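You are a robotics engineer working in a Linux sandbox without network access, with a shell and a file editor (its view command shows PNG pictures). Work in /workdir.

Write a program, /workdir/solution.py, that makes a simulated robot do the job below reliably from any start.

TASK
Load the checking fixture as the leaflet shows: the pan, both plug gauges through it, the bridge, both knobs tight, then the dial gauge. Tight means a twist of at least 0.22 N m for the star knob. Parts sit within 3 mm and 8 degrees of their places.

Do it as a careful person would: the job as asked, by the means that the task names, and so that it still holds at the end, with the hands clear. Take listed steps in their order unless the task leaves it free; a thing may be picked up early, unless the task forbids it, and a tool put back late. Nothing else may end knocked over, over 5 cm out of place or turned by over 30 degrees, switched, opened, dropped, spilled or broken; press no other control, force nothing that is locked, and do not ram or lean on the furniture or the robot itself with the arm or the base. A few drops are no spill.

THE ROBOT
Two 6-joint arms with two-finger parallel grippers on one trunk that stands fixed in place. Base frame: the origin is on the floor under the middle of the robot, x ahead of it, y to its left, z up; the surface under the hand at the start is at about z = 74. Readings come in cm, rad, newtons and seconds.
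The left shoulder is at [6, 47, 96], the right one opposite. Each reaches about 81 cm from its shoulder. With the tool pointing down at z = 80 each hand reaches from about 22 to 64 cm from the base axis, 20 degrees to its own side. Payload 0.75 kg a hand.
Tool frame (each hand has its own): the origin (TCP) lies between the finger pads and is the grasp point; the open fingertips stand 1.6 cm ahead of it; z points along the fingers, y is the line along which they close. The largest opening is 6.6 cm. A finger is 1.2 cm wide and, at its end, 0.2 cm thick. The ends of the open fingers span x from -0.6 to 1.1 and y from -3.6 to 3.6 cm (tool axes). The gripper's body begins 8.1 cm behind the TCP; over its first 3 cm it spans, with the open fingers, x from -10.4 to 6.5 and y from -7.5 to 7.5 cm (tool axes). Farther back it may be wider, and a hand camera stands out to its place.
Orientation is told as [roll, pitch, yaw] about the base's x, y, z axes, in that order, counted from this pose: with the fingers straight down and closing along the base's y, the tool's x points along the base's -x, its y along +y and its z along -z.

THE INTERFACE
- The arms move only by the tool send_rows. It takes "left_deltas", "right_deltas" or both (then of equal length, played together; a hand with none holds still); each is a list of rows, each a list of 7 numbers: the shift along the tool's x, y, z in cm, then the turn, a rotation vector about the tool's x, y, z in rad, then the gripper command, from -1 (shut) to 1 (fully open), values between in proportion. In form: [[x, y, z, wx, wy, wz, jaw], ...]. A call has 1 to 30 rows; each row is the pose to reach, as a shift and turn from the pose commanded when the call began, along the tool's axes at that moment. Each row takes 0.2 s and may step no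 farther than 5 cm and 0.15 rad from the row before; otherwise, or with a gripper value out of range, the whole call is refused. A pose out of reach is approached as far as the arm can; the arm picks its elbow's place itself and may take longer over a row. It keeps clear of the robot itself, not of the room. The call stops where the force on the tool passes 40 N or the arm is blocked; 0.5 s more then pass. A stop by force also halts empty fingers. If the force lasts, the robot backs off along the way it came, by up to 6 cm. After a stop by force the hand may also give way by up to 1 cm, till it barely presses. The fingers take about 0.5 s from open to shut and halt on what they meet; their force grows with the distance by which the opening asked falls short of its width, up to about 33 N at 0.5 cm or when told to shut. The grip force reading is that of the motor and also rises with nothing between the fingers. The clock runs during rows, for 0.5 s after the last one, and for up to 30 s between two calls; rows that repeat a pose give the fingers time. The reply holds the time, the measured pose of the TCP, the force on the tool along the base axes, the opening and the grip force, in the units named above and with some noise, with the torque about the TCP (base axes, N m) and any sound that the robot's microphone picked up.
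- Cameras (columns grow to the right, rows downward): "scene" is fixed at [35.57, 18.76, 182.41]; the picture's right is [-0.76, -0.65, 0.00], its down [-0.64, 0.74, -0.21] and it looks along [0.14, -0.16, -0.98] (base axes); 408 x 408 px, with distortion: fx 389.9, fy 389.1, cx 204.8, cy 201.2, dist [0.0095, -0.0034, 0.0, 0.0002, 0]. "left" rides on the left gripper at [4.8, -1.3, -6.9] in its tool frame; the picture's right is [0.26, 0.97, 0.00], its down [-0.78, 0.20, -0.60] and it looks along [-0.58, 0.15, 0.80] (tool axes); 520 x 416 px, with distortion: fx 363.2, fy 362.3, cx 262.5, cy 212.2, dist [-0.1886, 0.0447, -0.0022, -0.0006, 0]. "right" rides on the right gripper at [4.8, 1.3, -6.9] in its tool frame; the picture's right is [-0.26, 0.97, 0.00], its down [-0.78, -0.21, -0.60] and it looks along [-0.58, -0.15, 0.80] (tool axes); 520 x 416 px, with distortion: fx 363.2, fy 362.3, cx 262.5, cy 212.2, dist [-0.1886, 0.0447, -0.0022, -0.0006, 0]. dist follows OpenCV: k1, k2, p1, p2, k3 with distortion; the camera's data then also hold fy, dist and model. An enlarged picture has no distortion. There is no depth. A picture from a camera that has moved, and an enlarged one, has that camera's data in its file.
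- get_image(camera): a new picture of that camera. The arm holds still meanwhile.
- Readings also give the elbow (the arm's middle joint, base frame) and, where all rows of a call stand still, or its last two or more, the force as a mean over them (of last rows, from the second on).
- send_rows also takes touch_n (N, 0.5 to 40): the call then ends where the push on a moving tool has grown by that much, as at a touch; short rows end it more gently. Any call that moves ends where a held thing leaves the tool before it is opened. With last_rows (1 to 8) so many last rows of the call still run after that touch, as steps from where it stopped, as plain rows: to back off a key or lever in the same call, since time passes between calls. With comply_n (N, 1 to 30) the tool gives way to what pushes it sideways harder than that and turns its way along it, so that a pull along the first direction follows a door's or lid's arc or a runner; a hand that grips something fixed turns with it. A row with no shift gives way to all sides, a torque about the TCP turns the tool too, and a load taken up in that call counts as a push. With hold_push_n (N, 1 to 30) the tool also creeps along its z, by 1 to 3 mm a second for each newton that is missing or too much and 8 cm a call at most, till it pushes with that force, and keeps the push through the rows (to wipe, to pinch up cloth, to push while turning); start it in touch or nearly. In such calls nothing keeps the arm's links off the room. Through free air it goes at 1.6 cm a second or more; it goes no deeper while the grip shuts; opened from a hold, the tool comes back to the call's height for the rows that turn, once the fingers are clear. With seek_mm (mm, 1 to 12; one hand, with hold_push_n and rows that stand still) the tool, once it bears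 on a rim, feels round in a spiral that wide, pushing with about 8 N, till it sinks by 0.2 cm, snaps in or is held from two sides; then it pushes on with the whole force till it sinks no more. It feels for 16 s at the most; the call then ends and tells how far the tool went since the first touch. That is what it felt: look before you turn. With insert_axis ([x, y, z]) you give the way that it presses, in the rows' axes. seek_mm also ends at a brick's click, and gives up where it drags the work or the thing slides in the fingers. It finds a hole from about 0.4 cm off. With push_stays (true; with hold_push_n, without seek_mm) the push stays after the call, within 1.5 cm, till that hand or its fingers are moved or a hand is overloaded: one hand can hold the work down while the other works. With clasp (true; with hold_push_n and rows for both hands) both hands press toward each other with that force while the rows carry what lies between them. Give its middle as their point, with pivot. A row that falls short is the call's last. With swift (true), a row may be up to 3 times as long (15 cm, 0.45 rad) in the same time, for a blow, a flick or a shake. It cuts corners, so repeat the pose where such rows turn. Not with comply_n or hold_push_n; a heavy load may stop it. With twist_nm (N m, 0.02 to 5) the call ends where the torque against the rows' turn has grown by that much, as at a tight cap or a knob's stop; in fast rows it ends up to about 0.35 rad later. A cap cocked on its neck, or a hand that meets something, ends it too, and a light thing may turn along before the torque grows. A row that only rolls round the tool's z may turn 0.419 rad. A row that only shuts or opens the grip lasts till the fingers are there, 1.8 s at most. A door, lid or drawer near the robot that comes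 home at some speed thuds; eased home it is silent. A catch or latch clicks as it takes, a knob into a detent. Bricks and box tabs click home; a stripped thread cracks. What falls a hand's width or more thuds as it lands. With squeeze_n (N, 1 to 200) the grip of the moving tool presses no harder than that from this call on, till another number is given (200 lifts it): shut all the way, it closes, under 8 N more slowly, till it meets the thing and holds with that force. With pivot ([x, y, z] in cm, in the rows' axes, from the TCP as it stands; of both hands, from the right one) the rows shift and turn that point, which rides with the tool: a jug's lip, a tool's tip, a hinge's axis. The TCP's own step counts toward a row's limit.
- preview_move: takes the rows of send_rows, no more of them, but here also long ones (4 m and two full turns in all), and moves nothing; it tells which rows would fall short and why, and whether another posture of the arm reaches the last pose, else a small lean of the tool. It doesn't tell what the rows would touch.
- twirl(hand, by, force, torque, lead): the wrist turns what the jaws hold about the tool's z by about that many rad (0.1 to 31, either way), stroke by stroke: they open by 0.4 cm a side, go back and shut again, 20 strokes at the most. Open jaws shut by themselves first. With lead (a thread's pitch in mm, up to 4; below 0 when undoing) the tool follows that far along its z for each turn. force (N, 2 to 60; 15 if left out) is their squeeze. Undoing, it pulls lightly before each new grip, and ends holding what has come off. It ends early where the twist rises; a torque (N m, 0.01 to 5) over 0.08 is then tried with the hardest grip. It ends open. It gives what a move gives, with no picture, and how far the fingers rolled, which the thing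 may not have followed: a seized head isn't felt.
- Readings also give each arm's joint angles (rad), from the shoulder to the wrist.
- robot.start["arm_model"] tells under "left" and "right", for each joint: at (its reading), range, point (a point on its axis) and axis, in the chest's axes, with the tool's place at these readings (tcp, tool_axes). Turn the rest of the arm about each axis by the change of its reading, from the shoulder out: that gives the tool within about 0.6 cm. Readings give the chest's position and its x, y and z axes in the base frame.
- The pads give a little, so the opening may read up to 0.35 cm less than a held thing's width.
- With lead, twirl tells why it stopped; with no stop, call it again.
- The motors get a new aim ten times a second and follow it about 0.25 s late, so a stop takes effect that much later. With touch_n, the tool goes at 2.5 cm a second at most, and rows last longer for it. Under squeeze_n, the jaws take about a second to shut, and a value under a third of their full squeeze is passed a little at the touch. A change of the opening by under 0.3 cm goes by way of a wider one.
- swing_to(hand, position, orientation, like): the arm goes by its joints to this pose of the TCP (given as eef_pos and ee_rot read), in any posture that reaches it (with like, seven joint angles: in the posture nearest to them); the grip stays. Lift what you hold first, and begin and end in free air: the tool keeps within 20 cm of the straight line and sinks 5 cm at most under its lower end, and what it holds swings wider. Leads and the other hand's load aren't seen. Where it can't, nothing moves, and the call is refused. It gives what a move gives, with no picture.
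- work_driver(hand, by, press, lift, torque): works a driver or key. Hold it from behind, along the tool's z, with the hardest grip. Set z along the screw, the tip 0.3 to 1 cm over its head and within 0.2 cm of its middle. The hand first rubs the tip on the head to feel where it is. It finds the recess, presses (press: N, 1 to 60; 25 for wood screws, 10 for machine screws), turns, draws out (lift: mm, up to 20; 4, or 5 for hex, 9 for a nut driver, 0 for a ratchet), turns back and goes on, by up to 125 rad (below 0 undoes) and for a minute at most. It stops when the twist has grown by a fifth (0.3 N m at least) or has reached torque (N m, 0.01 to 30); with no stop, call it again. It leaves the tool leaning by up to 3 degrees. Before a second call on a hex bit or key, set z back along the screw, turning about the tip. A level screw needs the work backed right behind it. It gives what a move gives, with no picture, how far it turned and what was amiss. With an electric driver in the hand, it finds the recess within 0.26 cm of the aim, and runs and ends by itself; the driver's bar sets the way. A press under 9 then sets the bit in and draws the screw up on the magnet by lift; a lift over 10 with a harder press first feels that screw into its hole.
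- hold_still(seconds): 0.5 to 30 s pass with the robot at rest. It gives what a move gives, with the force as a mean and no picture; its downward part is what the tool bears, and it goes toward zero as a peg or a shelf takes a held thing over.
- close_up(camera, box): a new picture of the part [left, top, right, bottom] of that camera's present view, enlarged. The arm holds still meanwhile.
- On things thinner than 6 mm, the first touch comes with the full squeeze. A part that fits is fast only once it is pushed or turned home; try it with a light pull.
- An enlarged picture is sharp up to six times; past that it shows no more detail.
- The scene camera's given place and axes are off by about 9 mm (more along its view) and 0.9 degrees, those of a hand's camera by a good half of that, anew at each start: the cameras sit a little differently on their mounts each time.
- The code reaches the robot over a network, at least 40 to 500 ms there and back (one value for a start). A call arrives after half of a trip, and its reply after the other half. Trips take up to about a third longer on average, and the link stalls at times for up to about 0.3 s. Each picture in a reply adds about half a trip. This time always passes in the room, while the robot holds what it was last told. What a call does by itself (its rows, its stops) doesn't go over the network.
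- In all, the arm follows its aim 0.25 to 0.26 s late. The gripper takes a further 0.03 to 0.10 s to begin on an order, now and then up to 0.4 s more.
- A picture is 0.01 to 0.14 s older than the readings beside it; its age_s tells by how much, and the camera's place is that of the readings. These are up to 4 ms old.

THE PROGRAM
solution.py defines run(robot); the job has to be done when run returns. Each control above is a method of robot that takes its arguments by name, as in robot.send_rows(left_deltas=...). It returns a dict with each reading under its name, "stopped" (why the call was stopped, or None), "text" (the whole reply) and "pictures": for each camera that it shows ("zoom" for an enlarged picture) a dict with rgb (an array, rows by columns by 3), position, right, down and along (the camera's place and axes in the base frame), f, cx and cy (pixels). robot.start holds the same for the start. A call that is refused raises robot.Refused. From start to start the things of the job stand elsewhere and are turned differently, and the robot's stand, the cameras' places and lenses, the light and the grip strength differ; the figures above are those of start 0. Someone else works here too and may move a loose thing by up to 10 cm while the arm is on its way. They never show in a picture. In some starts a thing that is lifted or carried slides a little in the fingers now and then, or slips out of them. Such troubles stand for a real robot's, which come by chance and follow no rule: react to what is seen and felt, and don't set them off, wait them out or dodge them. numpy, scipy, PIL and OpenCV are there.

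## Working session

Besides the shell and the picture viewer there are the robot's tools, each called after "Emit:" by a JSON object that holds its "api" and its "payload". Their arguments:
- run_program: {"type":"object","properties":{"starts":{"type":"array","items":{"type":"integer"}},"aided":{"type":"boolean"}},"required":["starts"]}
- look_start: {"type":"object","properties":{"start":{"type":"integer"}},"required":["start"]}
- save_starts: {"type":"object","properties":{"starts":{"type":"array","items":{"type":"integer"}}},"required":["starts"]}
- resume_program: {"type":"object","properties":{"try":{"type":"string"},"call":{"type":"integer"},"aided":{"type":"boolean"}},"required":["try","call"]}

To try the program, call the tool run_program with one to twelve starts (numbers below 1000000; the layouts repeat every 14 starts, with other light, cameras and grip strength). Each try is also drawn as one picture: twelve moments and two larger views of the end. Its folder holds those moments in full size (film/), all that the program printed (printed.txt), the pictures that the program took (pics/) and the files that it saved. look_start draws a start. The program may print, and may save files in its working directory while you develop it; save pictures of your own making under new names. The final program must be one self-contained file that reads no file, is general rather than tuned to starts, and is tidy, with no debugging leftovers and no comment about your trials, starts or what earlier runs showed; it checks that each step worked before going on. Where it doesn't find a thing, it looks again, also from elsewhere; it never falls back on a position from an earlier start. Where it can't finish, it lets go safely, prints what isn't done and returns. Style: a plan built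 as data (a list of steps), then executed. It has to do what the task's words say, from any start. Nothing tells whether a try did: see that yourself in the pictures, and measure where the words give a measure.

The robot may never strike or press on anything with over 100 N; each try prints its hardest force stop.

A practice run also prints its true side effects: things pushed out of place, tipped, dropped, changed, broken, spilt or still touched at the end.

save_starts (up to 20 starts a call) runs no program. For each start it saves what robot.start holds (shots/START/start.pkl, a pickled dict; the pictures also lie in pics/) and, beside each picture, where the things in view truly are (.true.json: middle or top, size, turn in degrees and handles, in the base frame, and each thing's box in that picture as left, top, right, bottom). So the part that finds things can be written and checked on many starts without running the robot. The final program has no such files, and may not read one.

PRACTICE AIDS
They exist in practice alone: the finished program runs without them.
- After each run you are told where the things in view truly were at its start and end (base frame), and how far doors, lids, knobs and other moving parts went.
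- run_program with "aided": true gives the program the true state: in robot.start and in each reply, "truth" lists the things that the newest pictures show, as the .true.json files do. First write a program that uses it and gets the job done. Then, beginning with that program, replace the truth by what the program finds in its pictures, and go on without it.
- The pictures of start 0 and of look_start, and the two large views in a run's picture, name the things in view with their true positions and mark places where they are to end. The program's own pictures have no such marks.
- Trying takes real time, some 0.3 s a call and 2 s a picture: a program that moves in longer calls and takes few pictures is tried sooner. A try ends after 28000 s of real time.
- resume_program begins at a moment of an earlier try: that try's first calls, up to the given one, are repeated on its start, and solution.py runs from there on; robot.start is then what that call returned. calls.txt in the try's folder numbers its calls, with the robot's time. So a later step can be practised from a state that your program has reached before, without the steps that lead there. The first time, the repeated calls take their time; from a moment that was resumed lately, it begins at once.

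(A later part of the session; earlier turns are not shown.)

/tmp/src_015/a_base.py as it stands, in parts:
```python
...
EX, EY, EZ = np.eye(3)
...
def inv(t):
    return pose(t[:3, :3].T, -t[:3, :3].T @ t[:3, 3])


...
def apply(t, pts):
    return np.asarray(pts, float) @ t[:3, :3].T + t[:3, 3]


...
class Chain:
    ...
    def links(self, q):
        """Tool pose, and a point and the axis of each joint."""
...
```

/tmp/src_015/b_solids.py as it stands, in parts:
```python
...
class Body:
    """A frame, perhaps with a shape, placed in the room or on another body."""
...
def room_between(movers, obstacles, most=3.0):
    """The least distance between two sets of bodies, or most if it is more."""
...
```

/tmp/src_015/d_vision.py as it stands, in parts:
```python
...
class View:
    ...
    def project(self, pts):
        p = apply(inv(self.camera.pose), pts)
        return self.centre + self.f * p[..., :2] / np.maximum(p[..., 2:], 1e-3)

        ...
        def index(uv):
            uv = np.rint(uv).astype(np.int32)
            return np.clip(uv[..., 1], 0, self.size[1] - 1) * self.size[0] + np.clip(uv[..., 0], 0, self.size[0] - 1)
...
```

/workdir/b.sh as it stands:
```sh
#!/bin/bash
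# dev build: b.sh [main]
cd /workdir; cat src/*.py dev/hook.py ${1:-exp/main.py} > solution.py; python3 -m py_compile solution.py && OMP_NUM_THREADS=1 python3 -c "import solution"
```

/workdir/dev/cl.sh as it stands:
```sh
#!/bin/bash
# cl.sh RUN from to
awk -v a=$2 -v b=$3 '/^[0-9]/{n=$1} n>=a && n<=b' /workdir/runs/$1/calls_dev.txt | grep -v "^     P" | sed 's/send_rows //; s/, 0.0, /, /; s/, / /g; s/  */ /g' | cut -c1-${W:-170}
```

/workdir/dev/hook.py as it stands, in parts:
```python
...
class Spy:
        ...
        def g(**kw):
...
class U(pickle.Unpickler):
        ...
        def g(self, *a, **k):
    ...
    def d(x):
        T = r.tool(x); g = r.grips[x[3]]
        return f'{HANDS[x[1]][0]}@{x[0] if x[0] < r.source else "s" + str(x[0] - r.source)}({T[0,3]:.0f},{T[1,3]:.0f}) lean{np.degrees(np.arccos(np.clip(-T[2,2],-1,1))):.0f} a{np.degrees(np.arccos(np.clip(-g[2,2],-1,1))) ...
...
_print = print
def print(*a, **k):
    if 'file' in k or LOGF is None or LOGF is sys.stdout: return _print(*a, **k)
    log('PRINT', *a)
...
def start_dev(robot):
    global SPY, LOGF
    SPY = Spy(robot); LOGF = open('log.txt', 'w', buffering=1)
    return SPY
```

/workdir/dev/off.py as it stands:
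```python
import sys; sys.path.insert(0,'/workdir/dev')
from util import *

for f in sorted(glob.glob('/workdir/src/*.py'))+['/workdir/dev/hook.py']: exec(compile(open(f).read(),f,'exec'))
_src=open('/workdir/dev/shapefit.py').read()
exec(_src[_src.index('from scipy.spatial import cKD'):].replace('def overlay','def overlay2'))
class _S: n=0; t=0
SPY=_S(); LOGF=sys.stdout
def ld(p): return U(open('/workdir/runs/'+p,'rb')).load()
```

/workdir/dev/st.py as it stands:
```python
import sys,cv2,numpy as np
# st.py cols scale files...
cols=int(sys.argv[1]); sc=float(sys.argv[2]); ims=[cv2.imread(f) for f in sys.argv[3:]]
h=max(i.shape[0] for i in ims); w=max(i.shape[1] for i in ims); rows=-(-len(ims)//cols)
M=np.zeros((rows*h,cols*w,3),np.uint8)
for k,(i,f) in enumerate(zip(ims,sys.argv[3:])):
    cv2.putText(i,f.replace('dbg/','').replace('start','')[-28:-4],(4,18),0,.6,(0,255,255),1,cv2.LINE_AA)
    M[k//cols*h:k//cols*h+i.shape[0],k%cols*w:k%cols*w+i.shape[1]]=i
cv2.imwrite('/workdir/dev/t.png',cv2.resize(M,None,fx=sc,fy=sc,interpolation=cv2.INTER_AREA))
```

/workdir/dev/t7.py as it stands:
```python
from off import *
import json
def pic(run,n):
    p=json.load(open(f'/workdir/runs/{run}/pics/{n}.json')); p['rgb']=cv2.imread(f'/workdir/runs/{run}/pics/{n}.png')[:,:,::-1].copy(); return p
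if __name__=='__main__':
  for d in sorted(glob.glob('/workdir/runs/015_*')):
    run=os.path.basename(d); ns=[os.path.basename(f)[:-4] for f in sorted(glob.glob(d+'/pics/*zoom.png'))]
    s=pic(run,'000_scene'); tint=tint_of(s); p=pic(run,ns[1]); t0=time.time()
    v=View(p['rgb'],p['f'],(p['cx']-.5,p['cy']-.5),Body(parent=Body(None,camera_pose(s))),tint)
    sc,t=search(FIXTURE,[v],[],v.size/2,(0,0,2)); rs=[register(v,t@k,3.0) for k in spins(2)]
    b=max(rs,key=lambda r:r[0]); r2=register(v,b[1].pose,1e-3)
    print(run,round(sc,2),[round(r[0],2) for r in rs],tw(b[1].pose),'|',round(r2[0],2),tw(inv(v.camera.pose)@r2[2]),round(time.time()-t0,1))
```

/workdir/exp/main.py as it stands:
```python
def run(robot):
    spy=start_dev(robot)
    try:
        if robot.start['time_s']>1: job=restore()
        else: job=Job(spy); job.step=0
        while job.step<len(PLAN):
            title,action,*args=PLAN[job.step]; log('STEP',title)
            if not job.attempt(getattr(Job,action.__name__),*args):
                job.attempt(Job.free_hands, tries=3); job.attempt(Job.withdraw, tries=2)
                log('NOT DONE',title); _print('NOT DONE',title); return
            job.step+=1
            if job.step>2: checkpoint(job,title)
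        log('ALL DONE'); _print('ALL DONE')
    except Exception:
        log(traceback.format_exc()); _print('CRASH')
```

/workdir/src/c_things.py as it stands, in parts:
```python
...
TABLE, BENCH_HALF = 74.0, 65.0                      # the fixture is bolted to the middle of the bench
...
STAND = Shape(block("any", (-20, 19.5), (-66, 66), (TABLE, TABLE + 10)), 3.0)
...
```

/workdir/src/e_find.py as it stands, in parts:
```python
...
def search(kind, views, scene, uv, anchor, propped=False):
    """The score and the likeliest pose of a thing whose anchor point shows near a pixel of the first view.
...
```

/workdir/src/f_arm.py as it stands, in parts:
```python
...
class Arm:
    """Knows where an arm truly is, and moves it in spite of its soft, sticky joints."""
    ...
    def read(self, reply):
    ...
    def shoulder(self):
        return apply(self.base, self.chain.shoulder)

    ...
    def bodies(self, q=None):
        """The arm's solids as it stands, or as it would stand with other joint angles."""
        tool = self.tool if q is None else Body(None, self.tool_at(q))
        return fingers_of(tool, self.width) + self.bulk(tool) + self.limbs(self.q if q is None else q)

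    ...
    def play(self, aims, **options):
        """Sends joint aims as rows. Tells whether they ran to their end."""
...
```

```bash
cd /workdir && W=200 dev/cl.sh 019_start207 83 97; sed -n 1,26p runs/019_start207/log.txt | cut -c1-220; python3 dev/st.py 1 1 runs/019_start207/dbg/0090_gauge.jpg; ls runs/019_start207/film
```

```text
83 182.8 right n2 p[29.65 15.01 75.42] F[5.0 9.9 -2.4] T[-0.22 0.13 0.04] w2.04 g0.1 q[1.157 1.08 0.913 0.271 0.653 2.611]
 moved [0. 0. 0. 0. 0. 0.] miss [ 0.03 0.02 0.43 0.02 -0.55 -0.11] lag [-0.01 1.64 0.88 0.06 -0.38 0.13]
84 183.9 right n2 p[29.53 15.2 75.56] F[2.5 4.5 -0.8] T[-0.23 0.06 0.06] w2.04 g0.0 q[1.157 1.079 0.915 0.288 0.648 2.59]
 urged [ 0. 0.12 0. 0.63 -0.6 -0.46] went [ 0. -0.07 0.07 0.99 -0.31 -1.18] lag [-0.01 1.44 0.87 0.14 -0.03 -0.43]
85 185.1 right n2 p[29.54 15.21 75.58] F[-2.4 -4.4 -1.3] T[0.05 -0.03 -0.02] w2.04 g0.0 q[1.157 1.079 0.913 0.288 0.648 2.59]
 moved [0. 0. 0. 0. 0. 0.] miss [-0.01 0.02 -0.07 -0. 0.01 0.01] lag [-0.02 1.66 0.72 0.05 -0.26 0.16]
86 186.4 right n2 p[29.62 15.14 75.62] F[-3.6 -8.2 0.3] T[0.33 -0.09 -0.05] w0.14 g33.4 q[1.155 1.079 0.909 0.284 0.658 2.585]
87 188.8 right n8 p[29.54 14.8 78.7] F[3.1 7.9 -8.4] T[0.18 0.22 -0.04] w0.14 g32.9 q[1.157 1.019 0.909 0.244 0.737 2.63]
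 moved [ 0. -4.58 0. -1.75 4.56 2.23] miss [ 0.1 1.18 0.03 -0.54 -0.04 0.34] lag [ 0.08 3.95 0.78 -0.04 -0.22 0.27]
88 189.9 right n2 p[29.51 14.71 78.72] F[1.2 2.9 -3.5] T[0.06 0.23 0.01] w0.14 g32.4 q[1.157 1.019 0.911 0.25 0.742 2.628]
 moved [0. 0. 0. 0. 0. 0.] miss [-0.08 -0.08 0.08 0.32 0.29 -0.13] lag [-0.02 1.84 0.85 0.15 0.02 0.17]
91 194.8 right n30 p[29.64 14.81 79.32] F[-0.8 -3.2 -4.2] T[0.15 0.19 -0.01] w0.14 g33.3 q[1.155 1.012 0.902 0.248 0.754 2.639]
 moved [ -21.39 -22.61 31.59 -51.23 -0.04 -262.76] miss [ 21.3 22.27 -32.09 51.13 0.72 263.39] lag [-0. 1.86 0.84 0.09 -0.04 0.2 ]
92 195.9 right n2 p[29.63 14.8 79.29] F[-0.7 -4.0 -1.6] T[0.06 0.29 0.0] w0.14 g32.9 q[1.155 1.012 0.902 0.248 0.754 2.641]
 moved [0. 0. 0. 0. 0. 0.] miss [ 0.01 0.02 0.01 -0.02 0.01 0.11] lag [ 0. 1.87 0.85 0.07 -0.03 0.31]
93 198.3 right n6 p[29.59 14.85 79.58] F[-1.7 -4.1 -2.8] T[0.2 0.19 -0.02] w0.14 g32.5 q[1.155 1.011 0.897 0.251 0.761 2.648]
 moved [ 0. -5.17 0. 0. 0. 0. ] miss [-0.01 5.04 -0.28 0.19 0.42 0.42] lag [ 0. 1.87 0.85 0.07 -0.03 0.29]
94 199.4 right n2 p[29.55 14.81 79.5] F[1.4 3.6 -2.3] T[-0.07 0.3 0.03] w0.14 g33.0 q[1.155 1.011 0.899 0.251 0.761 2.648]
 moved [0. 0. 0. 0. 0. 0.] miss [ 0.02 0.01 0.11 0. -0. -0. ] lag [ 0.02 1.88 0.96 0.08 -0.03 0.29]
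95 201.5 right n6 p[29.38 14.49 79.1] F[-1.5 -2.9 -2.1] T[0.02 0.28 0.01] w0.14 g33.0 q[1.155 1.009 0.913 0.253 0.761 2.656]
 moved [ 0. -5.17 0. 0. 0. 0. ] miss [0. 5.06 0.81 0.11 0.01 0.46] lag [ 0.01 1.87 0.94 0.08 -0.03 0.29]
96 202.6 right n2 p[29.37 14.48 79.07] F[-1.3 -3.7 -1.8] T[0.0 0.31 0.02] w0.14 g33.4 q[1.155 1.009 0.913 0.253 0.761 2.656]
 moved [0. 0. 0. 0. 0. 0.] miss [ 0. 0.02 0.01 0. -0. -0. ] lag [ 0.02 1.89 0.95 0.08 -0.03 0.29]
97 204.9 right n6 p[29.46 14.45 79.22] F[-1.4 -2.5 -2.1] T[0.12 0.22 0.0] w0.14 g33.3 q[1.154 1.007 0.915 0.255 0.764 2.665]
 moved [ 0. -5.2 0. 0. 0. 0. ] miss [-0.11 5.03 0.05 0.11 0.13 0.51] lag [ 0.02 1.88 0.95 0.08 -0.03 0.29]
[0 0s] STEP find the fixture
[9 12s] find leaflet leafle [ 81.61 -18.69  87.3 ] tilt 0.0
[10 12s] find rack rack [ 52.58 -47.87  76.8 ] tilt 0.0
[11 12s] find bridge bridge [42.36 -1.95 74.59] tilt 0.0
[12 12s] find pan pan [36.89 17.12 75.4 ] tilt 0.0
[13 12s] find round plug gauge round  [ 38.77 -19.7   76.15] tilt 29.3
[14 12s] find square plug gauge square [ 63.84 -22.14  76.21] tilt 0.6
[15 12s] find star knob star k [ 47.84 -52.    76.61] tilt 1.1
[16 12s] find star knob star k [ 40.83 -31.85  75.01] tilt 1.3
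[17 12s] find dial gauge dial g [ 45.31 -42.2   76.11] tilt 47.1
[17 12s] STEP calibrate the left arm
[28 52s] sight failed left
[44 84s] calibrated left base [-1.91  1.45  0.04] [ 0.06 -0.02 -0.59] off [ 0.06  0.39 -0.26 -2.67 -2.69  0.59] mount [ 0.28 -0.09  0.1 ] [ 0.14 -0.1  -0.47] chi [6.0, 33.0, 4.0, 7.0, -0.0, 5.0, -0.0, 1.0, -1.0, 25.0, -1
[44 84s] STEP calibrate the right arm
[68 147s] calibrated right base [-0.23  1.53  0.03] [ 0.07  0.06 -0.6 ] off [-0.03 -0.12 -0.1   2.36 -0.56 -1.44] mount [-0.31 -0.26 -0.41] [ 0.33 -0.17  0.1 ] chi [5.0, 1.0, 2.0, 1.0, -1.0, 2.0, -1.0, 5.0, -1.0, 2.0, -1
[69 148s] CHECKPOINT calibrate the right arm
[69 148s] STEP get all parts within reach
[69 148s] route pan 3.0 r@s0(29,17) lean32 a32 o1.8 c1.3 > r@0(51,-12) lean32 a32 o1.2 c1.7
[69 148s] route round  0.5 r@s0(39,-19) lean9 a20 o1.8 c0.1 > r@0(49,-15) lean20 a20 o1.2 c0.4
[69 148s] route square 1.0 r@s0(64,-22) lean20 a20 o1.8 c0.1 > r@0(54,-24) lean20 a20 o1.2 c0.9
[69 148s] route bridge 0.2 r@s0(43,-2) lean0 a0 o1.2 c0.2 > r@0(52,-19) lean0 a0 o1.8 c0.0
[69 148s] route star k 0.1 r@s0(48,-52) lean9 a10 o1.8 c0.1 > r@0(52,-9) lean10 a10 o1.8 c0.0
[69 148s] route star k 0.2 r@s0(41,-32) lean9 a10 o1.8 c0.1 > r@0(52,-9) lean10 a10 o1.8 c0.0
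[69 148s] route star k 0.0 r@s0(41,-32) lean1 a0 o1.8 c0.0 > r@0(52,-30) lean0 a0 o1.8 c0.0
[69 148s] route dial g 0.0 r@s0(48,-42) lean37 a10 o1.8 c0.0 > r@0(52,-19) lean10 a10 o1.8 c0.0
[69 148s] route pan 3.4 l@s0(38,22) lean0 a0 o1.8 c0.0 > l@5(41,21) lean0 a0 o1.8 c0.0 > r@5(43,11) lean32 a32 o1.8 c1.1 > r@0(47,-17) lean32 a32 o1.8 c1.0
00_0s.png
01_17s.png
02_43s.png
03_59s.png
04_79s.png
05_99s.png
06_127s.png
07_148s.png
08_176s.png
09_198s.png
10_234s.png
11_266s.png
```

View /workdir/runs/019_start207/film.png

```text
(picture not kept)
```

```bash
cd /workdir/dev && export OMP_NUM_THREADS=1; cat > t9.py <<'E'
from t7 import *
ims=[]
def lines(im,v,base):
    for (x,z),col in (((19.5,TABLE+10),(255,0,0)),((19.5,TABLE),(0,255,0)),((19.5,TABLE+7),(0,255,255))):
        P=apply(base,[[x,y,z] for y in np.arange(-66,66,1.5)]); ok=apply(inv(v.camera.pose),P)[:,2]>1
        for p in v.project(P[ok]): cv2.circle(im,tuple(np.round(p).astype(int).tolist()),1,col,-1)
    return im
for f in ('018_start114/dbg/0346_inspect.pkl','018_start114/dbg/0352_inspect.pkl','018_start114/dbg/0335_inspect.pkl','019_start207/dbg/0076_inspect.pkl'):
    c,L,a=ld(f)
    for v in L[-2:]:
        ims.append(lines((255*(v.rgb/255.)**.5).astype(np.uint8),v,a[0].base)); print(v.eye)
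cv2.imwrite('t.png',np.vstack([np.hstack(ims[0::2]),np.hstack(ims[1::2])])[:,:,::-1])
c,L,a=ld('019_start207/dbg/0090_gauge_grip.pkl'); arm=a[0]
for b in arm.bodies():
    P=apply(inv(arm.base)@b.pose,b.shape.points); print(P[P[:,0].argmin()], room_between([b],[Body(STAND,arm.base)]))
E
python3 t9.py
```

```text
[20.34 -3.95 98.67]
[ 44.   -16.55  90.83]
[ 44.51 -20.58  94.78]
[17.72 -1.98 98.47]
[ 27.34  -5.37 100.01]
[ 41.09 -24.87  94.86]
[40.35  9.98 97.13]
[14.38 17.11 94.63]
[26.2   9.87 84.32] 3.0
[29.3  15.91 77.74] 3.0
[21.48  8.76 86.42] 1.9965630789541748
[29.03 15.26 88.56] 3.0
[  0.95 -47.3   98.13] 3.0
[ 12.28 -21.58 104.8 ] 3.0
```

View /workdir/dev/t.png

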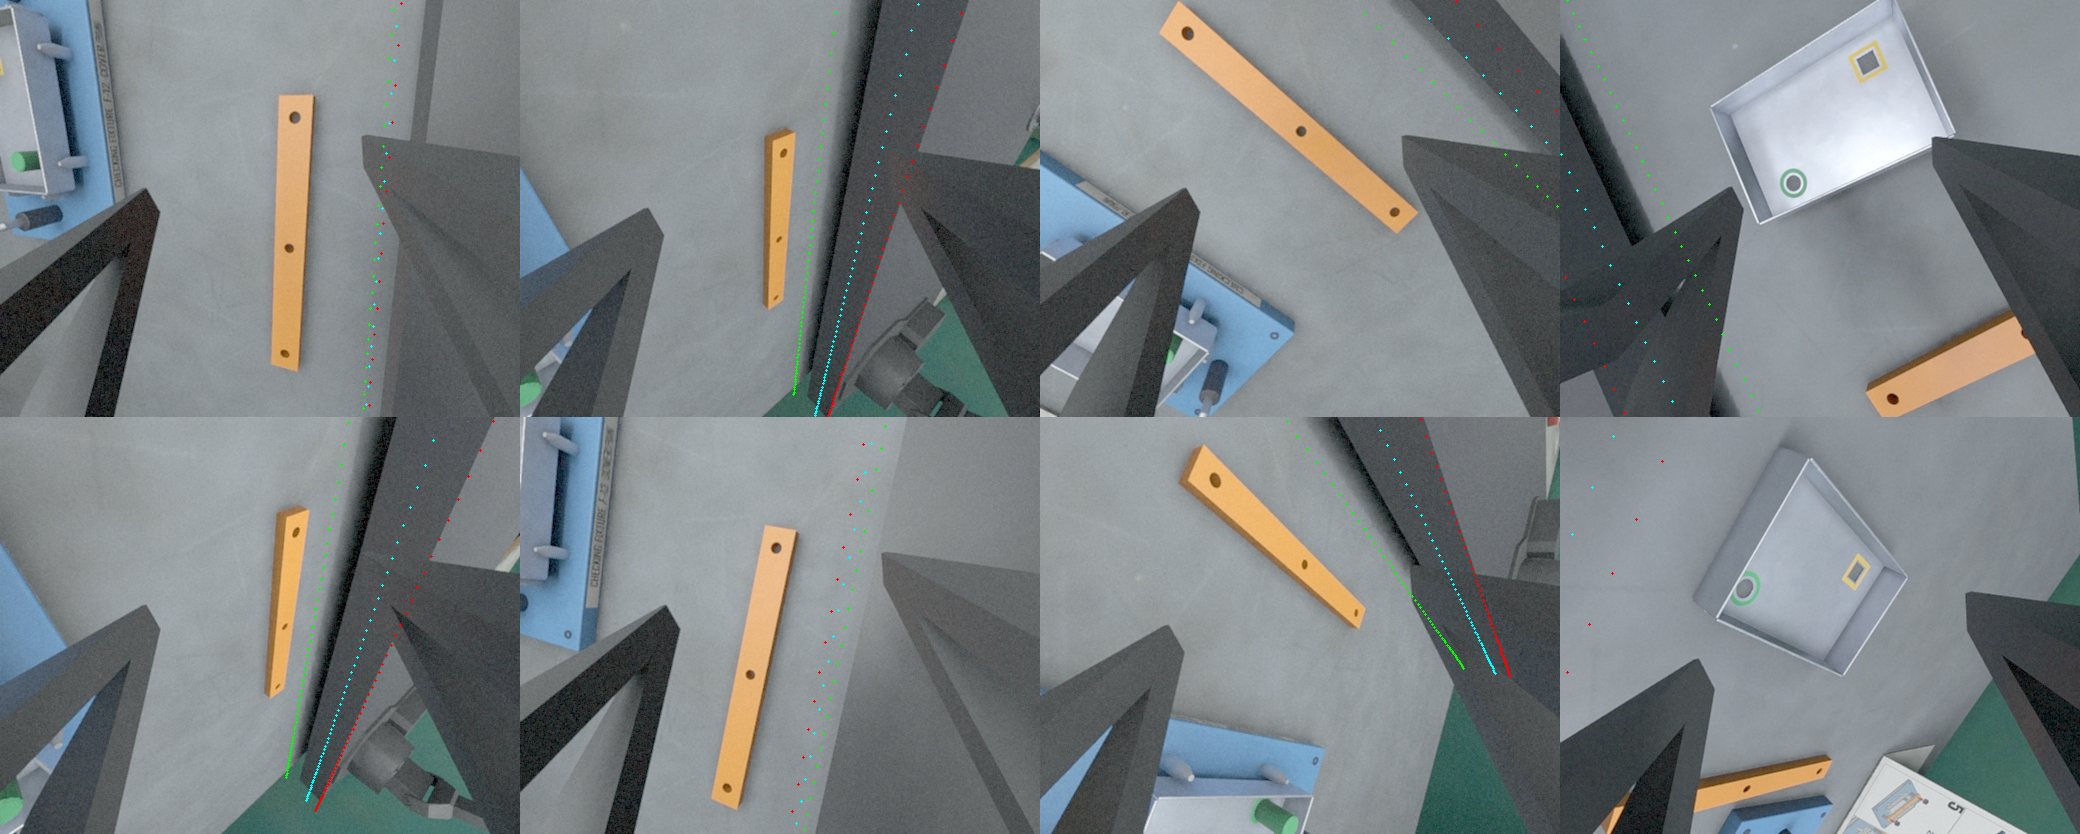

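```bash
cd /workdir && grep -c "was blocked" runs/01[6789]*/log.txt | grep -v ":0"; grep "  ! " runs/019_start207/log.txt | cut -c1-110; W=200 dev/cl.sh 019_start207 104 118; sed -n 88,100p runs/019_start207/calls.txt | cut -c1-400
```

```text
runs/018_start122/log.txt:2
runs/019_start207/log.txt:12
[91 195s]   ! send_rows stopped in row 6 (right hand): the arm was blocked; the commanded pose is now the meas
[93 198s]   ! send_rows stopped in row 6 (right hand): the arm was blocked; the commanded pose is now the meas
[95 202s]   ! send_rows stopped in row 6 (right hand): the arm was blocked; the commanded pose is now the meas
[97 205s]   ! send_rows stopped in row 6 (right hand): the arm was blocked; the commanded pose is now the meas
[99 208s]   ! send_rows stopped in row 6 (right hand): the arm was blocked; the commanded pose is now the meas
[101 212s]   ! send_rows stopped in row 6 (right hand): the force on the tool passed its limit at 40 N (the re
[105 218s]   ! send_rows stopped in row 6 (right hand): the arm was blocked; the commanded pose is now the mea
[107 222s]   ! send_rows stopped in row 6 (right hand): the arm was blocked; the commanded pose is now the mea
[109 225s]   ! send_rows stopped in row 6 (right hand): the arm was blocked; the commanded pose is now the mea
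[111 229s]   ! send_rows stopped in row 6 (right hand): the force on the tool passed its limit at 40 N (the re
[113 232s]   ! send_rows stopped in row 6 (right hand): the force on the tool passed its limit at 40 N (the re
[115 236s]   ! send_rows stopped in row 5 (right hand): the arm was blocked; the commanded pose is now the mea
[119 242s]   ! send_rows stopped in row 5 (right hand): the force on the tool passed its limit at 40 N (the re
[123 248s]   ! send_rows stopped in row 5 (right hand): the force on the tool passed its limit at 40 N (the re
[125 251s]   ! send_rows stopped in row 5 (right hand): the arm was blocked; the commanded pose is now the mea
[127 254s]   ! send_rows stopped in row 5 (right hand): the arm was blocked; the commanded pose is now the mea
[129 258s]   ! send_rows stopped in row 5 (right hand): the arm was blocked; the commanded pose is now the mea
[132 262s]   ! send_rows stopped in row 5 (right hand): the force on the tool passed its limit at 40 N (the re
[135 266s]   ! send_rows stopped in row 6 (right hand): the force on the tool passed its limit at 40 N (the re
104 216.3 swing_to right n0 p[29.33 14.48 79.83] F[0.1 0.7 -4.7] T[-0.24 0.37 0.08] w0.14 g33.2 q[1.154 0.998 0.909 0.257 0.782 2.688]
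105 218.5 right n30 p[29.53 14.67 80.41] F[1.6 1.6 -3.6] T[0.11 0.2 -0.01] w0.14 g33.2 q[1.152 0.993 0.901 0.257 0.784 2.691]
 moved [ -21.24 -21.43 31.71 -51.64 -2.34 -266.21] miss [ 21.14 21.17 -32.15 51.65 2.43 266.38] lag [ 0.05 2.23 0.91 -0. 0.44 0.62]
106 219.6 right n2 p[29.52 14.65 80.37] F[0.1 0.5 -3.2] T[0.13 0.19 -0.04] w0.14 g33.3 q[1.152 0.993 0.901 0.257 0.784 2.691]
 moved [0. 0. 0. 0. 0. 0.] miss [ 0. 0.02 0.02 -0.01 0.02 0. ] lag [ 0.05 2.25 0.93 -0.01 0.46 0.62]
107 222.0 right n6 p[29.47 14.62 80.63] F[0.7 0.9 -2.4] T[0.09 0.27 -0.01] w0.14 g33.3 q[1.152 0.991 0.897 0.257 0.794 2.704]
 moved [ 0. -5.18 0. 0. 0. 0. ] miss [ 0. 5.02 -0.23 -0.02 0.6 0.72] lag [ 0.05 2.24 0.93 -0.01 0.46 0.62]
108 223.1 right n2 p[29.45 14.6 80.59] F[0.5 0.4 -2.1] T[0.07 0.23 -0.04] w0.14 g33.6 q[1.152 0.991 0.897 0.257 0.794 2.704]
 moved [0. 0. 0. 0. 0. 0.] miss [ 0.01 0.02 0.02 -0. 0.01 0. ] lag [ 0.06 2.26 0.95 -0.01 0.47 0.62]
109 225.3 right n6 p[29.46 14.65 80.87] F[-0.4 0.2 -1.7] T[0.03 0.19 -0.01] w0.14 g32.9 q[1.152 0.991 0.888 0.251 0.808 2.717]
 moved [ 0. -5.19 0. 0. 0. 0. ] miss [ 0.02 5.16 -0.58 -0.29 0.76 0.78] lag [ 0.06 2.26 0.95 -0.01 0.47 0.62]
110 226.5 right n2 p[29.44 14.65 80.83] F[-0.5 -1.0 -1.8] T[0.01 0.22 0.06] w0.14 g32.7 q[1.152 0.991 0.888 0.253 0.808 2.717]
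 moved [0. 0. 0. 0. 0. 0.] miss [-0. 0.03 0.01 0.08 -0.01 -0.02] lag [0.06 2.29 0.96 0.07 0.46 0.6 ]
111 229.0 right n6 p[29.4 14.82 81.42] F[2.7 3.8 -2.2] T[0.01 0.29 0.03] w0.14 g33.4 q[1.152 0.988 0.876 0.258 0.822 2.723]
 moved [ 0. -5.19 0. 0. 0. 0. ] miss [-0.02 4.99 -0.71 0.31 0.79 0.37] lag [0.06 2.28 0.96 0.06 0.46 0.61]
112 230.1 right n2 p[29.4 14.8 81.38] F[-0.2 -2.0 -2.5] T[0.18 0.22 -0.01] w0.14 g32.4 q[1.152 0.988 0.876 0.258 0.822 2.726]
 moved [0. 0. 0. 0. 0. 0.] miss [-0. 0.02 0.02 -0.01 0.03 0.16] lag [0.05 2.31 0.98 0.04 0.49 0.76]
113 232.5 right n6 p[29.46 15.07 82.08] F[1.0 3.9 -3.6] T[0.09 0.24 -0.02] w0.14 g33.4 q[1.152 0.986 0.859 0.258 0.833 2.735]
 moved [ 0. -5.18 0. 0. 0. 0. ] miss [ 0.01 5.05 -0.98 0. 0.62 0.51] lag [0.05 2.31 0.97 0.05 0.48 0.73]
114 233.7 right n2 p[29.44 15.05 82.03] F[0.1 0.4 -2.1] T[0.09 0.24 -0.04] w0.14 g32.8 q[1.152 0.986 0.86 0.258 0.834 2.735]
 moved [0. 0. 0. 0. 0. 0.] miss [-0. 0.01 0.04 0.02 0.04 0.02] lag [0.05 2.32 1.02 0.07 0.53 0.75]
115 235.8 right n5 p[29.41 15.05 82.25] F[0.9 1.8 -3.0] T[0.08 0.31 0.03] w0.14 g32.9 q[1.152 0.984 0.857 0.26 0.84 2.744]
 moved [ 0. -5.16 0. 0. 0. 0. ] miss [-0.01 5.02 -0.16 0.08 0.35 0.5 ] lag [0.05 2.31 1.01 0.06 0.52 0.75]
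116 236.9 right n2 p[29.4 15.03 82.21] F[-0.1 0.6 -2.7] T[0.1 0.28 -0.02] w0.14 g33.0 q[1.152 0.984 0.857 0.26 0.84 2.744]
 moved [0. 0. 0. 0. 0. 0.] miss [ 0. 0.02 0.02 -0.01 0.02 0. ] lag [0.06 2.33 1.03 0.06 0.54 0.75]
117 238.8 right n5 p[29.48 15.38 83.07] F[6.6 16.0 -15.5] T[0.21 0.19 -0.06] w0.14 g32.7 q[1.154 0.986 0.827 0.257 0.862 2.754]
 moved [ 0. -5.16 0. 0. 0. 0. ] miss [ 0.04 5.25 -1.74 -0.18 1.24 0.57] lag [ 0.1 9.23 -0.71 -0.12 1.78 1.32]
118 239.8 swing_to right n0 p[29.63 15.48 83.22] F[-2.0 -6.2 -5.8] T[-0.11 0.32 0.0] w0.14 g33.2 q[1.152 0.984 0.826 0.253 0.855 2.754]
88 189.9 s send_rows
89 190.1 s close_up
90 190.5 s close_up
91 194.8 s send_rows
92 195.9 s send_rows
93 198.3 s send_rows
94 199.4 s send_rows
95 201.5 s send_rows
96 202.6 s send_rows
97 204.9 s send_rows
98 206.1 s send_rows
99 208.3 s send_rows
100 209.7 s send_rows
```

```bash
cd /workdir/dev && export OMP_NUM_THREADS=1; cat > t10.py <<'E'
from off import *
import re
c,L,a=ld('019_start207/dbg/0090_gauge_grip.pkl'); ch=c.arms[0].chain
def wt(q):
    tool, points, axes = ch.links(q); weight = np.zeros(6)
    for kg, at, count in ((0.8, points[1:3].mean(0), 2), (0.9, points[2:4].mean(0), 3), (0.9, apply(tool, -12.5 * EZ), 6)):
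        weight[:count] += (np.cross(at - points, -0.0981 * kg * EZ) * axes).sum(1)[:count]
    return weight[1], np.hypot(*(tool[:2,3]-ch.shoulder[:2]))
rows=[]
for f in sorted(glob.glob('/workdir/runs/01[6789]*/calls_dev.txt')):
    L=open(f).read().split('\n')
    for i,l in enumerate(L[:-1]):
        if not l[:1].isdigit() or not L[i+1].startswith('     moved'): continue
        q=np.delete(np.array(eval(l[l.index('q[')+1:])),2); w=float(re.search(r' w([\d.-]+)',l)[1]); g=float(re.search(r' g([\d.-]+)',l)[1])
        mv,ms,lg=[np.array(x.split(),float) for x in re.findall(r'\[(.*?)\]',L[i+1].replace('-',' -').replace('e -','e-'))]
        kind='none' if g<10 else 'pan' if .07<w<.4 else 'bridge' if 2.45<w<2.7 else 'dial' if w>3.8 else 'knob' if w>2.9 else 'plug'
        if mv[1]<-1.5 and abs(mv[0])<1 and abs(mv[2])<3: rows.append((kind,*wt(q),wt(q-np.radians(mv+ms))[0],lg[1],ms[1],f.split('/')[3],l.split()[0]))
for k in ('none','plug','knob','dial','bridge','pan'):
    r=sorted([x for x in rows if x[0]==k],key=lambda x:-x[1]); print(k,len(r))
    for x in (r[:7]+r[7::len(r)//4] if k!='pan' else r[:26:2]+r[26:40]+r[40::6]): print('   w %.2f reach %.0f w0 %.2f lag %.2f miss %.2f %s %s'%x[1:])
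E
python3 t10.py
```

```text
none 260
   w 10.75 reach 71 w0 10.79 lag 1.90 miss 2.46 018_start112 231
   w 10.70 reach 72 w0 10.75 lag 4.00 miss 0.69 018_start112 235
   w 10.67 reach 72 w0 10.74 lag 3.59 miss 0.36 019_start200 368
   w 10.65 reach 72 w0 10.72 lag 3.04 miss 0.18 018_start113 399
   w 10.59 reach 72 w0 10.69 lag 2.19 miss -0.70 019_start208 362
   w 10.57 reach 71 w0 10.67 lag 2.74 miss -0.83 019_start210 852
   w 10.55 reach 67 w0 10.60 lag 3.84 miss -0.10 018_start122 451
   w 10.53 reach 71 w0 10.59 lag 3.32 miss -0.04 018_start121 215
   w 10.08 reach 61 w0 10.19 lag 3.63 miss 0.26 018_start114 283
   w 9.84 reach 66 w0 9.92 lag 3.15 miss -0.78 018_start122 953
   w 9.31 reach 55 w0 9.42 lag 3.08 miss -0.02 019_start201 735
plug 177
   w 10.61 reach 72 w0 10.67 lag 2.97 miss 0.05 019_start210 155
   w 10.59 reach 72 w0 10.63 lag 3.21 miss 0.31 018_start112 151
   w 10.43 reach 66 w0 10.47 lag 3.59 miss 0.06 018_start121 284
   w 10.39 reach 70 w0 10.52 lag 3.12 miss 0.20 019_start203 158
   w 10.32 reach 70 w0 10.40 lag 3.30 miss -0.14 018_start112 203
   w 10.32 reach 66 w0 10.37 lag 3.69 miss 0.15 018_start121 336
   w 10.29 reach 66 w0 10.37 lag 1.90 miss 1.39 018_start122 833
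   w 10.29 reach 70 w0 10.37 lag 3.13 miss -0.18 019_start210 208
   w 10.08 reach 61 w0 10.14 lag 3.38 miss -0.01 018_start121 2557
   w 9.63 reach 61 w0 9.70 lag 3.26 miss 0.11 018_start121 3110
   w 9.06 reach 61 w0 9.12 lag 2.97 miss 0.02 018_start121 3507
knob 66
   w 10.62 reach 72 w0 10.65 lag 3.34 miss 0.02 019_start200 83
   w 10.59 reach 72 w0 10.63 lag 3.08 miss -0.12 017_start102 84
   w 10.55 reach 69 w0 10.60 lag 2.95 miss 0.01 019_start205 299
   w 10.54 reach 72 w0 10.60 lag 3.11 miss -0.14 017_start18 83
   w 10.37 reach 67 w0 10.46 lag 3.28 miss -0.16 019_start202 464
   w 10.36 reach 67 w0 10.43 lag 3.41 miss 0.13 018_start118 362
   w 10.28 reach 64 w0 10.31 lag 2.12 miss 3.24 018_start115 712
   w 10.23 reach 62 w0 10.30 lag 3.45 miss 0.02 018_start118 524
   w 9.62 reach 57 w0 9.71 lag 3.36 miss 0.55 018_start118 579
   w 8.63 reach 53 w0 8.79 lag 2.73 miss 0.04 017_start105 583
   w 7.62 reach 44 w0 7.81 lag 2.65 miss 0.29 019_start206 352
dial 32
   w 10.58 reach 68 w0 10.61 lag 3.50 miss -0.06 018_start123 729
   w 10.34 reach 68 w0 10.35 lag 7.84 miss 4.02 018_start122 864
   w 10.31 reach 68 w0 10.33 lag 2.50 miss 4.57 018_start122 870
   w 10.28 reach 68 w0 10.31 lag 2.51 miss 4.62 018_start122 872
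   w 10.28 reach 68 w0 10.28 lag 2.51 miss 4.83 018_start122 874
   w 10.27 reach 68 w0 10.27 lag 2.51 miss 4.82 018_start122 876
   w 10.23 reach 65 w0 10.36 lag 2.50 miss -0.74 017_start40 657
   w 10.19 reach 65 w0 10.29 lag 2.65 miss -0.48 019_start208 646
   w 9.37 reach 59 w0 9.49 lag 2.91 miss -0.09 019_start206 684
   w 8.08 reach 48 w0 8.22 lag 3.31 miss 0.36 018_start118 830
   w 5.39 reach 37 w0 5.67 lag 2.15 miss 0.21 019_start203 781
bridge 27
   w 10.34 reach 65 w0 10.42 lag 3.81 miss 0.30 018_start113 292
   w 10.18 reach 62 w0 10.22 lag 3.62 miss 0.69 019_start201 390
   w 10.13 reach 58 w0 10.18 lag 3.37 miss 0.36 019_start210 257
   w 9.95 reach 57 w0 10.03 lag 3.35 miss 0.34 018_start123 354
   w 9.87 reach 58 w0 9.96 lag 3.35 miss 0.52 018_start114 308
   w 9.87 reach 56 w0 9.92 lag 3.02 miss 0.16 019_start202 260
   w 9.86 reach 55 w0 9.91 lag 3.33 miss 0.14 018_start118 244
   w 9.75 reach 50 w0 9.80 lag 3.14 miss 0.16 019_start206 293
   w 9.43 reach 62 w0 9.53 lag 3.58 miss 1.17 019_start206 258
   w 9.01 reach 55 w0 9.10 lag 3.10 miss 0.39 017_start102 292
   w 7.60 reach 52 w0 7.75 lag 2.86 miss 0.38 018_start113 264
pan 49
   w 10.31 reach 68 w0 10.29 lag 2.66 miss 4.97 019_start207 129
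   w 10.29 reach 67 w0 10.28 lag 2.65 miss 5.06 019_start207 127
   w 10.27 reach 67 w0 10.23 lag 9.23 miss 5.25 019_start207 117
   w 10.23 reach 66 w0 10.23 lag 2.31 miss 5.02 019_start207 115
   w 10.22 reach 66 w0 10.27 lag 3.95 miss 1.18 019_start207 87
   w 10.20 reach 66 w0 10.19 lag 2.26 miss 5.16 019_start207 109
   w 10.19 reach 66 w0 10.22 lag 1.87 miss 5.06 019_start207 95
   w 10.19 reach 66 w0 10.19 lag 1.88 miss 5.03 019_start207 97
   w 10.18 reach 66 w0 10.19 lag 8.23 miss 4.90 019_start207 103
   w 9.97 reach 57 w0 10.04 lag 4.03 miss 0.93 018_start123 129
   w 9.47 reach 50 w0 9.56 lag 3.49 miss 0.43 017_start105 252
   w 9.38 reach 50 w0 9.49 lag 3.88 miss 0.67 019_start203 199
   w 9.11 reach 60 w0 9.26 lag 3.89 miss 1.03 018_start115 111
   w 9.05 reach 49 w0 9.16 lag 3.40 miss 0.83 019_start202 83
   w 9.05 reach 52 w0 9.18 lag 3.52 miss 0.52 017_start105 178
   w 8.63 reach 49 w0 8.76 lag 3.41 miss 0.60 019_start200 123
   w 8.63 reach 49 w0 8.75 lag 3.53 miss 0.91 017_start102 123
   w 8.60 reach 49 w0 8.74 lag 3.26 miss 0.59 017_start18 117
   w 8.43 reach 46 w0 8.57 lag 3.65 miss 1.09 019_start209 87
   w 8.41 reach 48 w0 8.55 lag 3.17 miss 0.43 019_start205 82
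   w 8.38 reach 46 w0 8.52 lag 3.33 miss 0.44 018_start125 108
   w 8.34 reach 45 w0 8.48 lag 3.34 miss 0.76 019_start204 85
   w 8.31 reach 39 w0 8.42 lag 3.29 miss 0.59 018_start115 81
   w 8.28 reach 45 w0 8.42 lag 3.34 miss 0.79 018_start120 102
   w 8.27 reach 48 w0 8.43 lag 3.37 miss 1.00 017_start105 119
   w 8.12 reach 47 w0 8.27 lag 3.11 miss 0.66 018_start112 92
   w 8.11 reach 47 w0 8.27 lag 3.00 miss 0.42 019_start210 91
   w 7.65 reach 48 w0 7.84 lag 3.01 miss 0.74 018_start113 85
   w 6.18 reach 38 w0 6.45 lag 2.77 miss 0.66 018_start121 109
```

```bash
cd /workdir && export OMP_NUM_THREADS=1; cat > exp/lift.py <<'E'
def run(robot):
    spy=start_dev(robot); arm=Arm(spy,'right')
    def show(tag):
        r=spy.last; F=np.array(r['right_wrist_force']); T=np.array(r['right_wrist_torque']); tool,pts,ax=arm.chain.links(arm.q)
        tau=(np.cross(tool[:3,3]-pts,F)/100*ax).sum(1)+ax@T
        _print(tag,'q',np.degrees(arm.q),'lag',np.degrees(arm.reading-arm.aim),'F',F,'tau',tau,arm.stop[:50])
    show('start')
    for i in range(12):
        arm.opening=0
        a=arm.aim-np.radians([0,0.7,0,0,0,0])
        ok=arm.play([a,a]); show(i)
        if not ok: break
    _print(spy.last['text'])
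E
./b.sh exp/lift.py
```

```text
(no output)
```

Emit:
{"api": "resume_program", "payload": {"try": "019_start207", "call": 88, "aided": true}}

```text
start 207: the program crashed; ended at 190 s after 0 calls; force stops 0; side effects: cf pan is still touched; picture: runs/020_start207/film.png
truly, at the start (base frame, cm): cover pan middle [37.3, 15.4, 75.4], turned -4.0 degrees; round plug gauge middle [38.9, -21.0, 76.2], turned 65.0 degrees; square plug gauge middle [64.2, -23.7, 76.2], turned 2.0 degrees; clamp bridge middle [42.7, -3.5, 74.6], turned 9.0 degrees; dial gauge middle [45.7, -43.7, 76.1], turned -91.0 degrees; star knob middle [48.2, -53.6, 76.6], turned 90.0 degrees; star knob middle [41.2, -33.4, 75.0], turned -148.0 degrees
truly, at the end (base frame, cm): cover pan middle [37.1, 15.1, 78.3], turned -3.0 degrees; round plug gauge middle [38.9, -21.0, 76.2], turned 65.0 degrees; square plug gauge middle [64.2, -23.7, 76.2], turned 2.0 degrees; clamp bridge middle [42.7, -3.5, 74.6], turned 9.0 degrees; dial gauge middle [45.7, -43.7, 76.1], turned -91.0 degrees; star knob middle [48.2, -53.6, 76.6], turned 90.0 degrees; star knob middle [41.2, -33.4, 75.0], turned -148.0 degrees
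Traceback (most recent call last):
  File "solution.py", line 2388, in run
    spy=start_dev(robot); arm=Arm(spy,'right')
                              ~~~^^^^^^^^^^^^^
  File "solution.py", line 865, in __init__
    self.given_mount = inv(read_pose(start, name)) @ camera_pose(start["pictures"][name])
                                                                 ~~~~~~~~~~~~~~~~~^^^^^^
KeyError: 'right'
```

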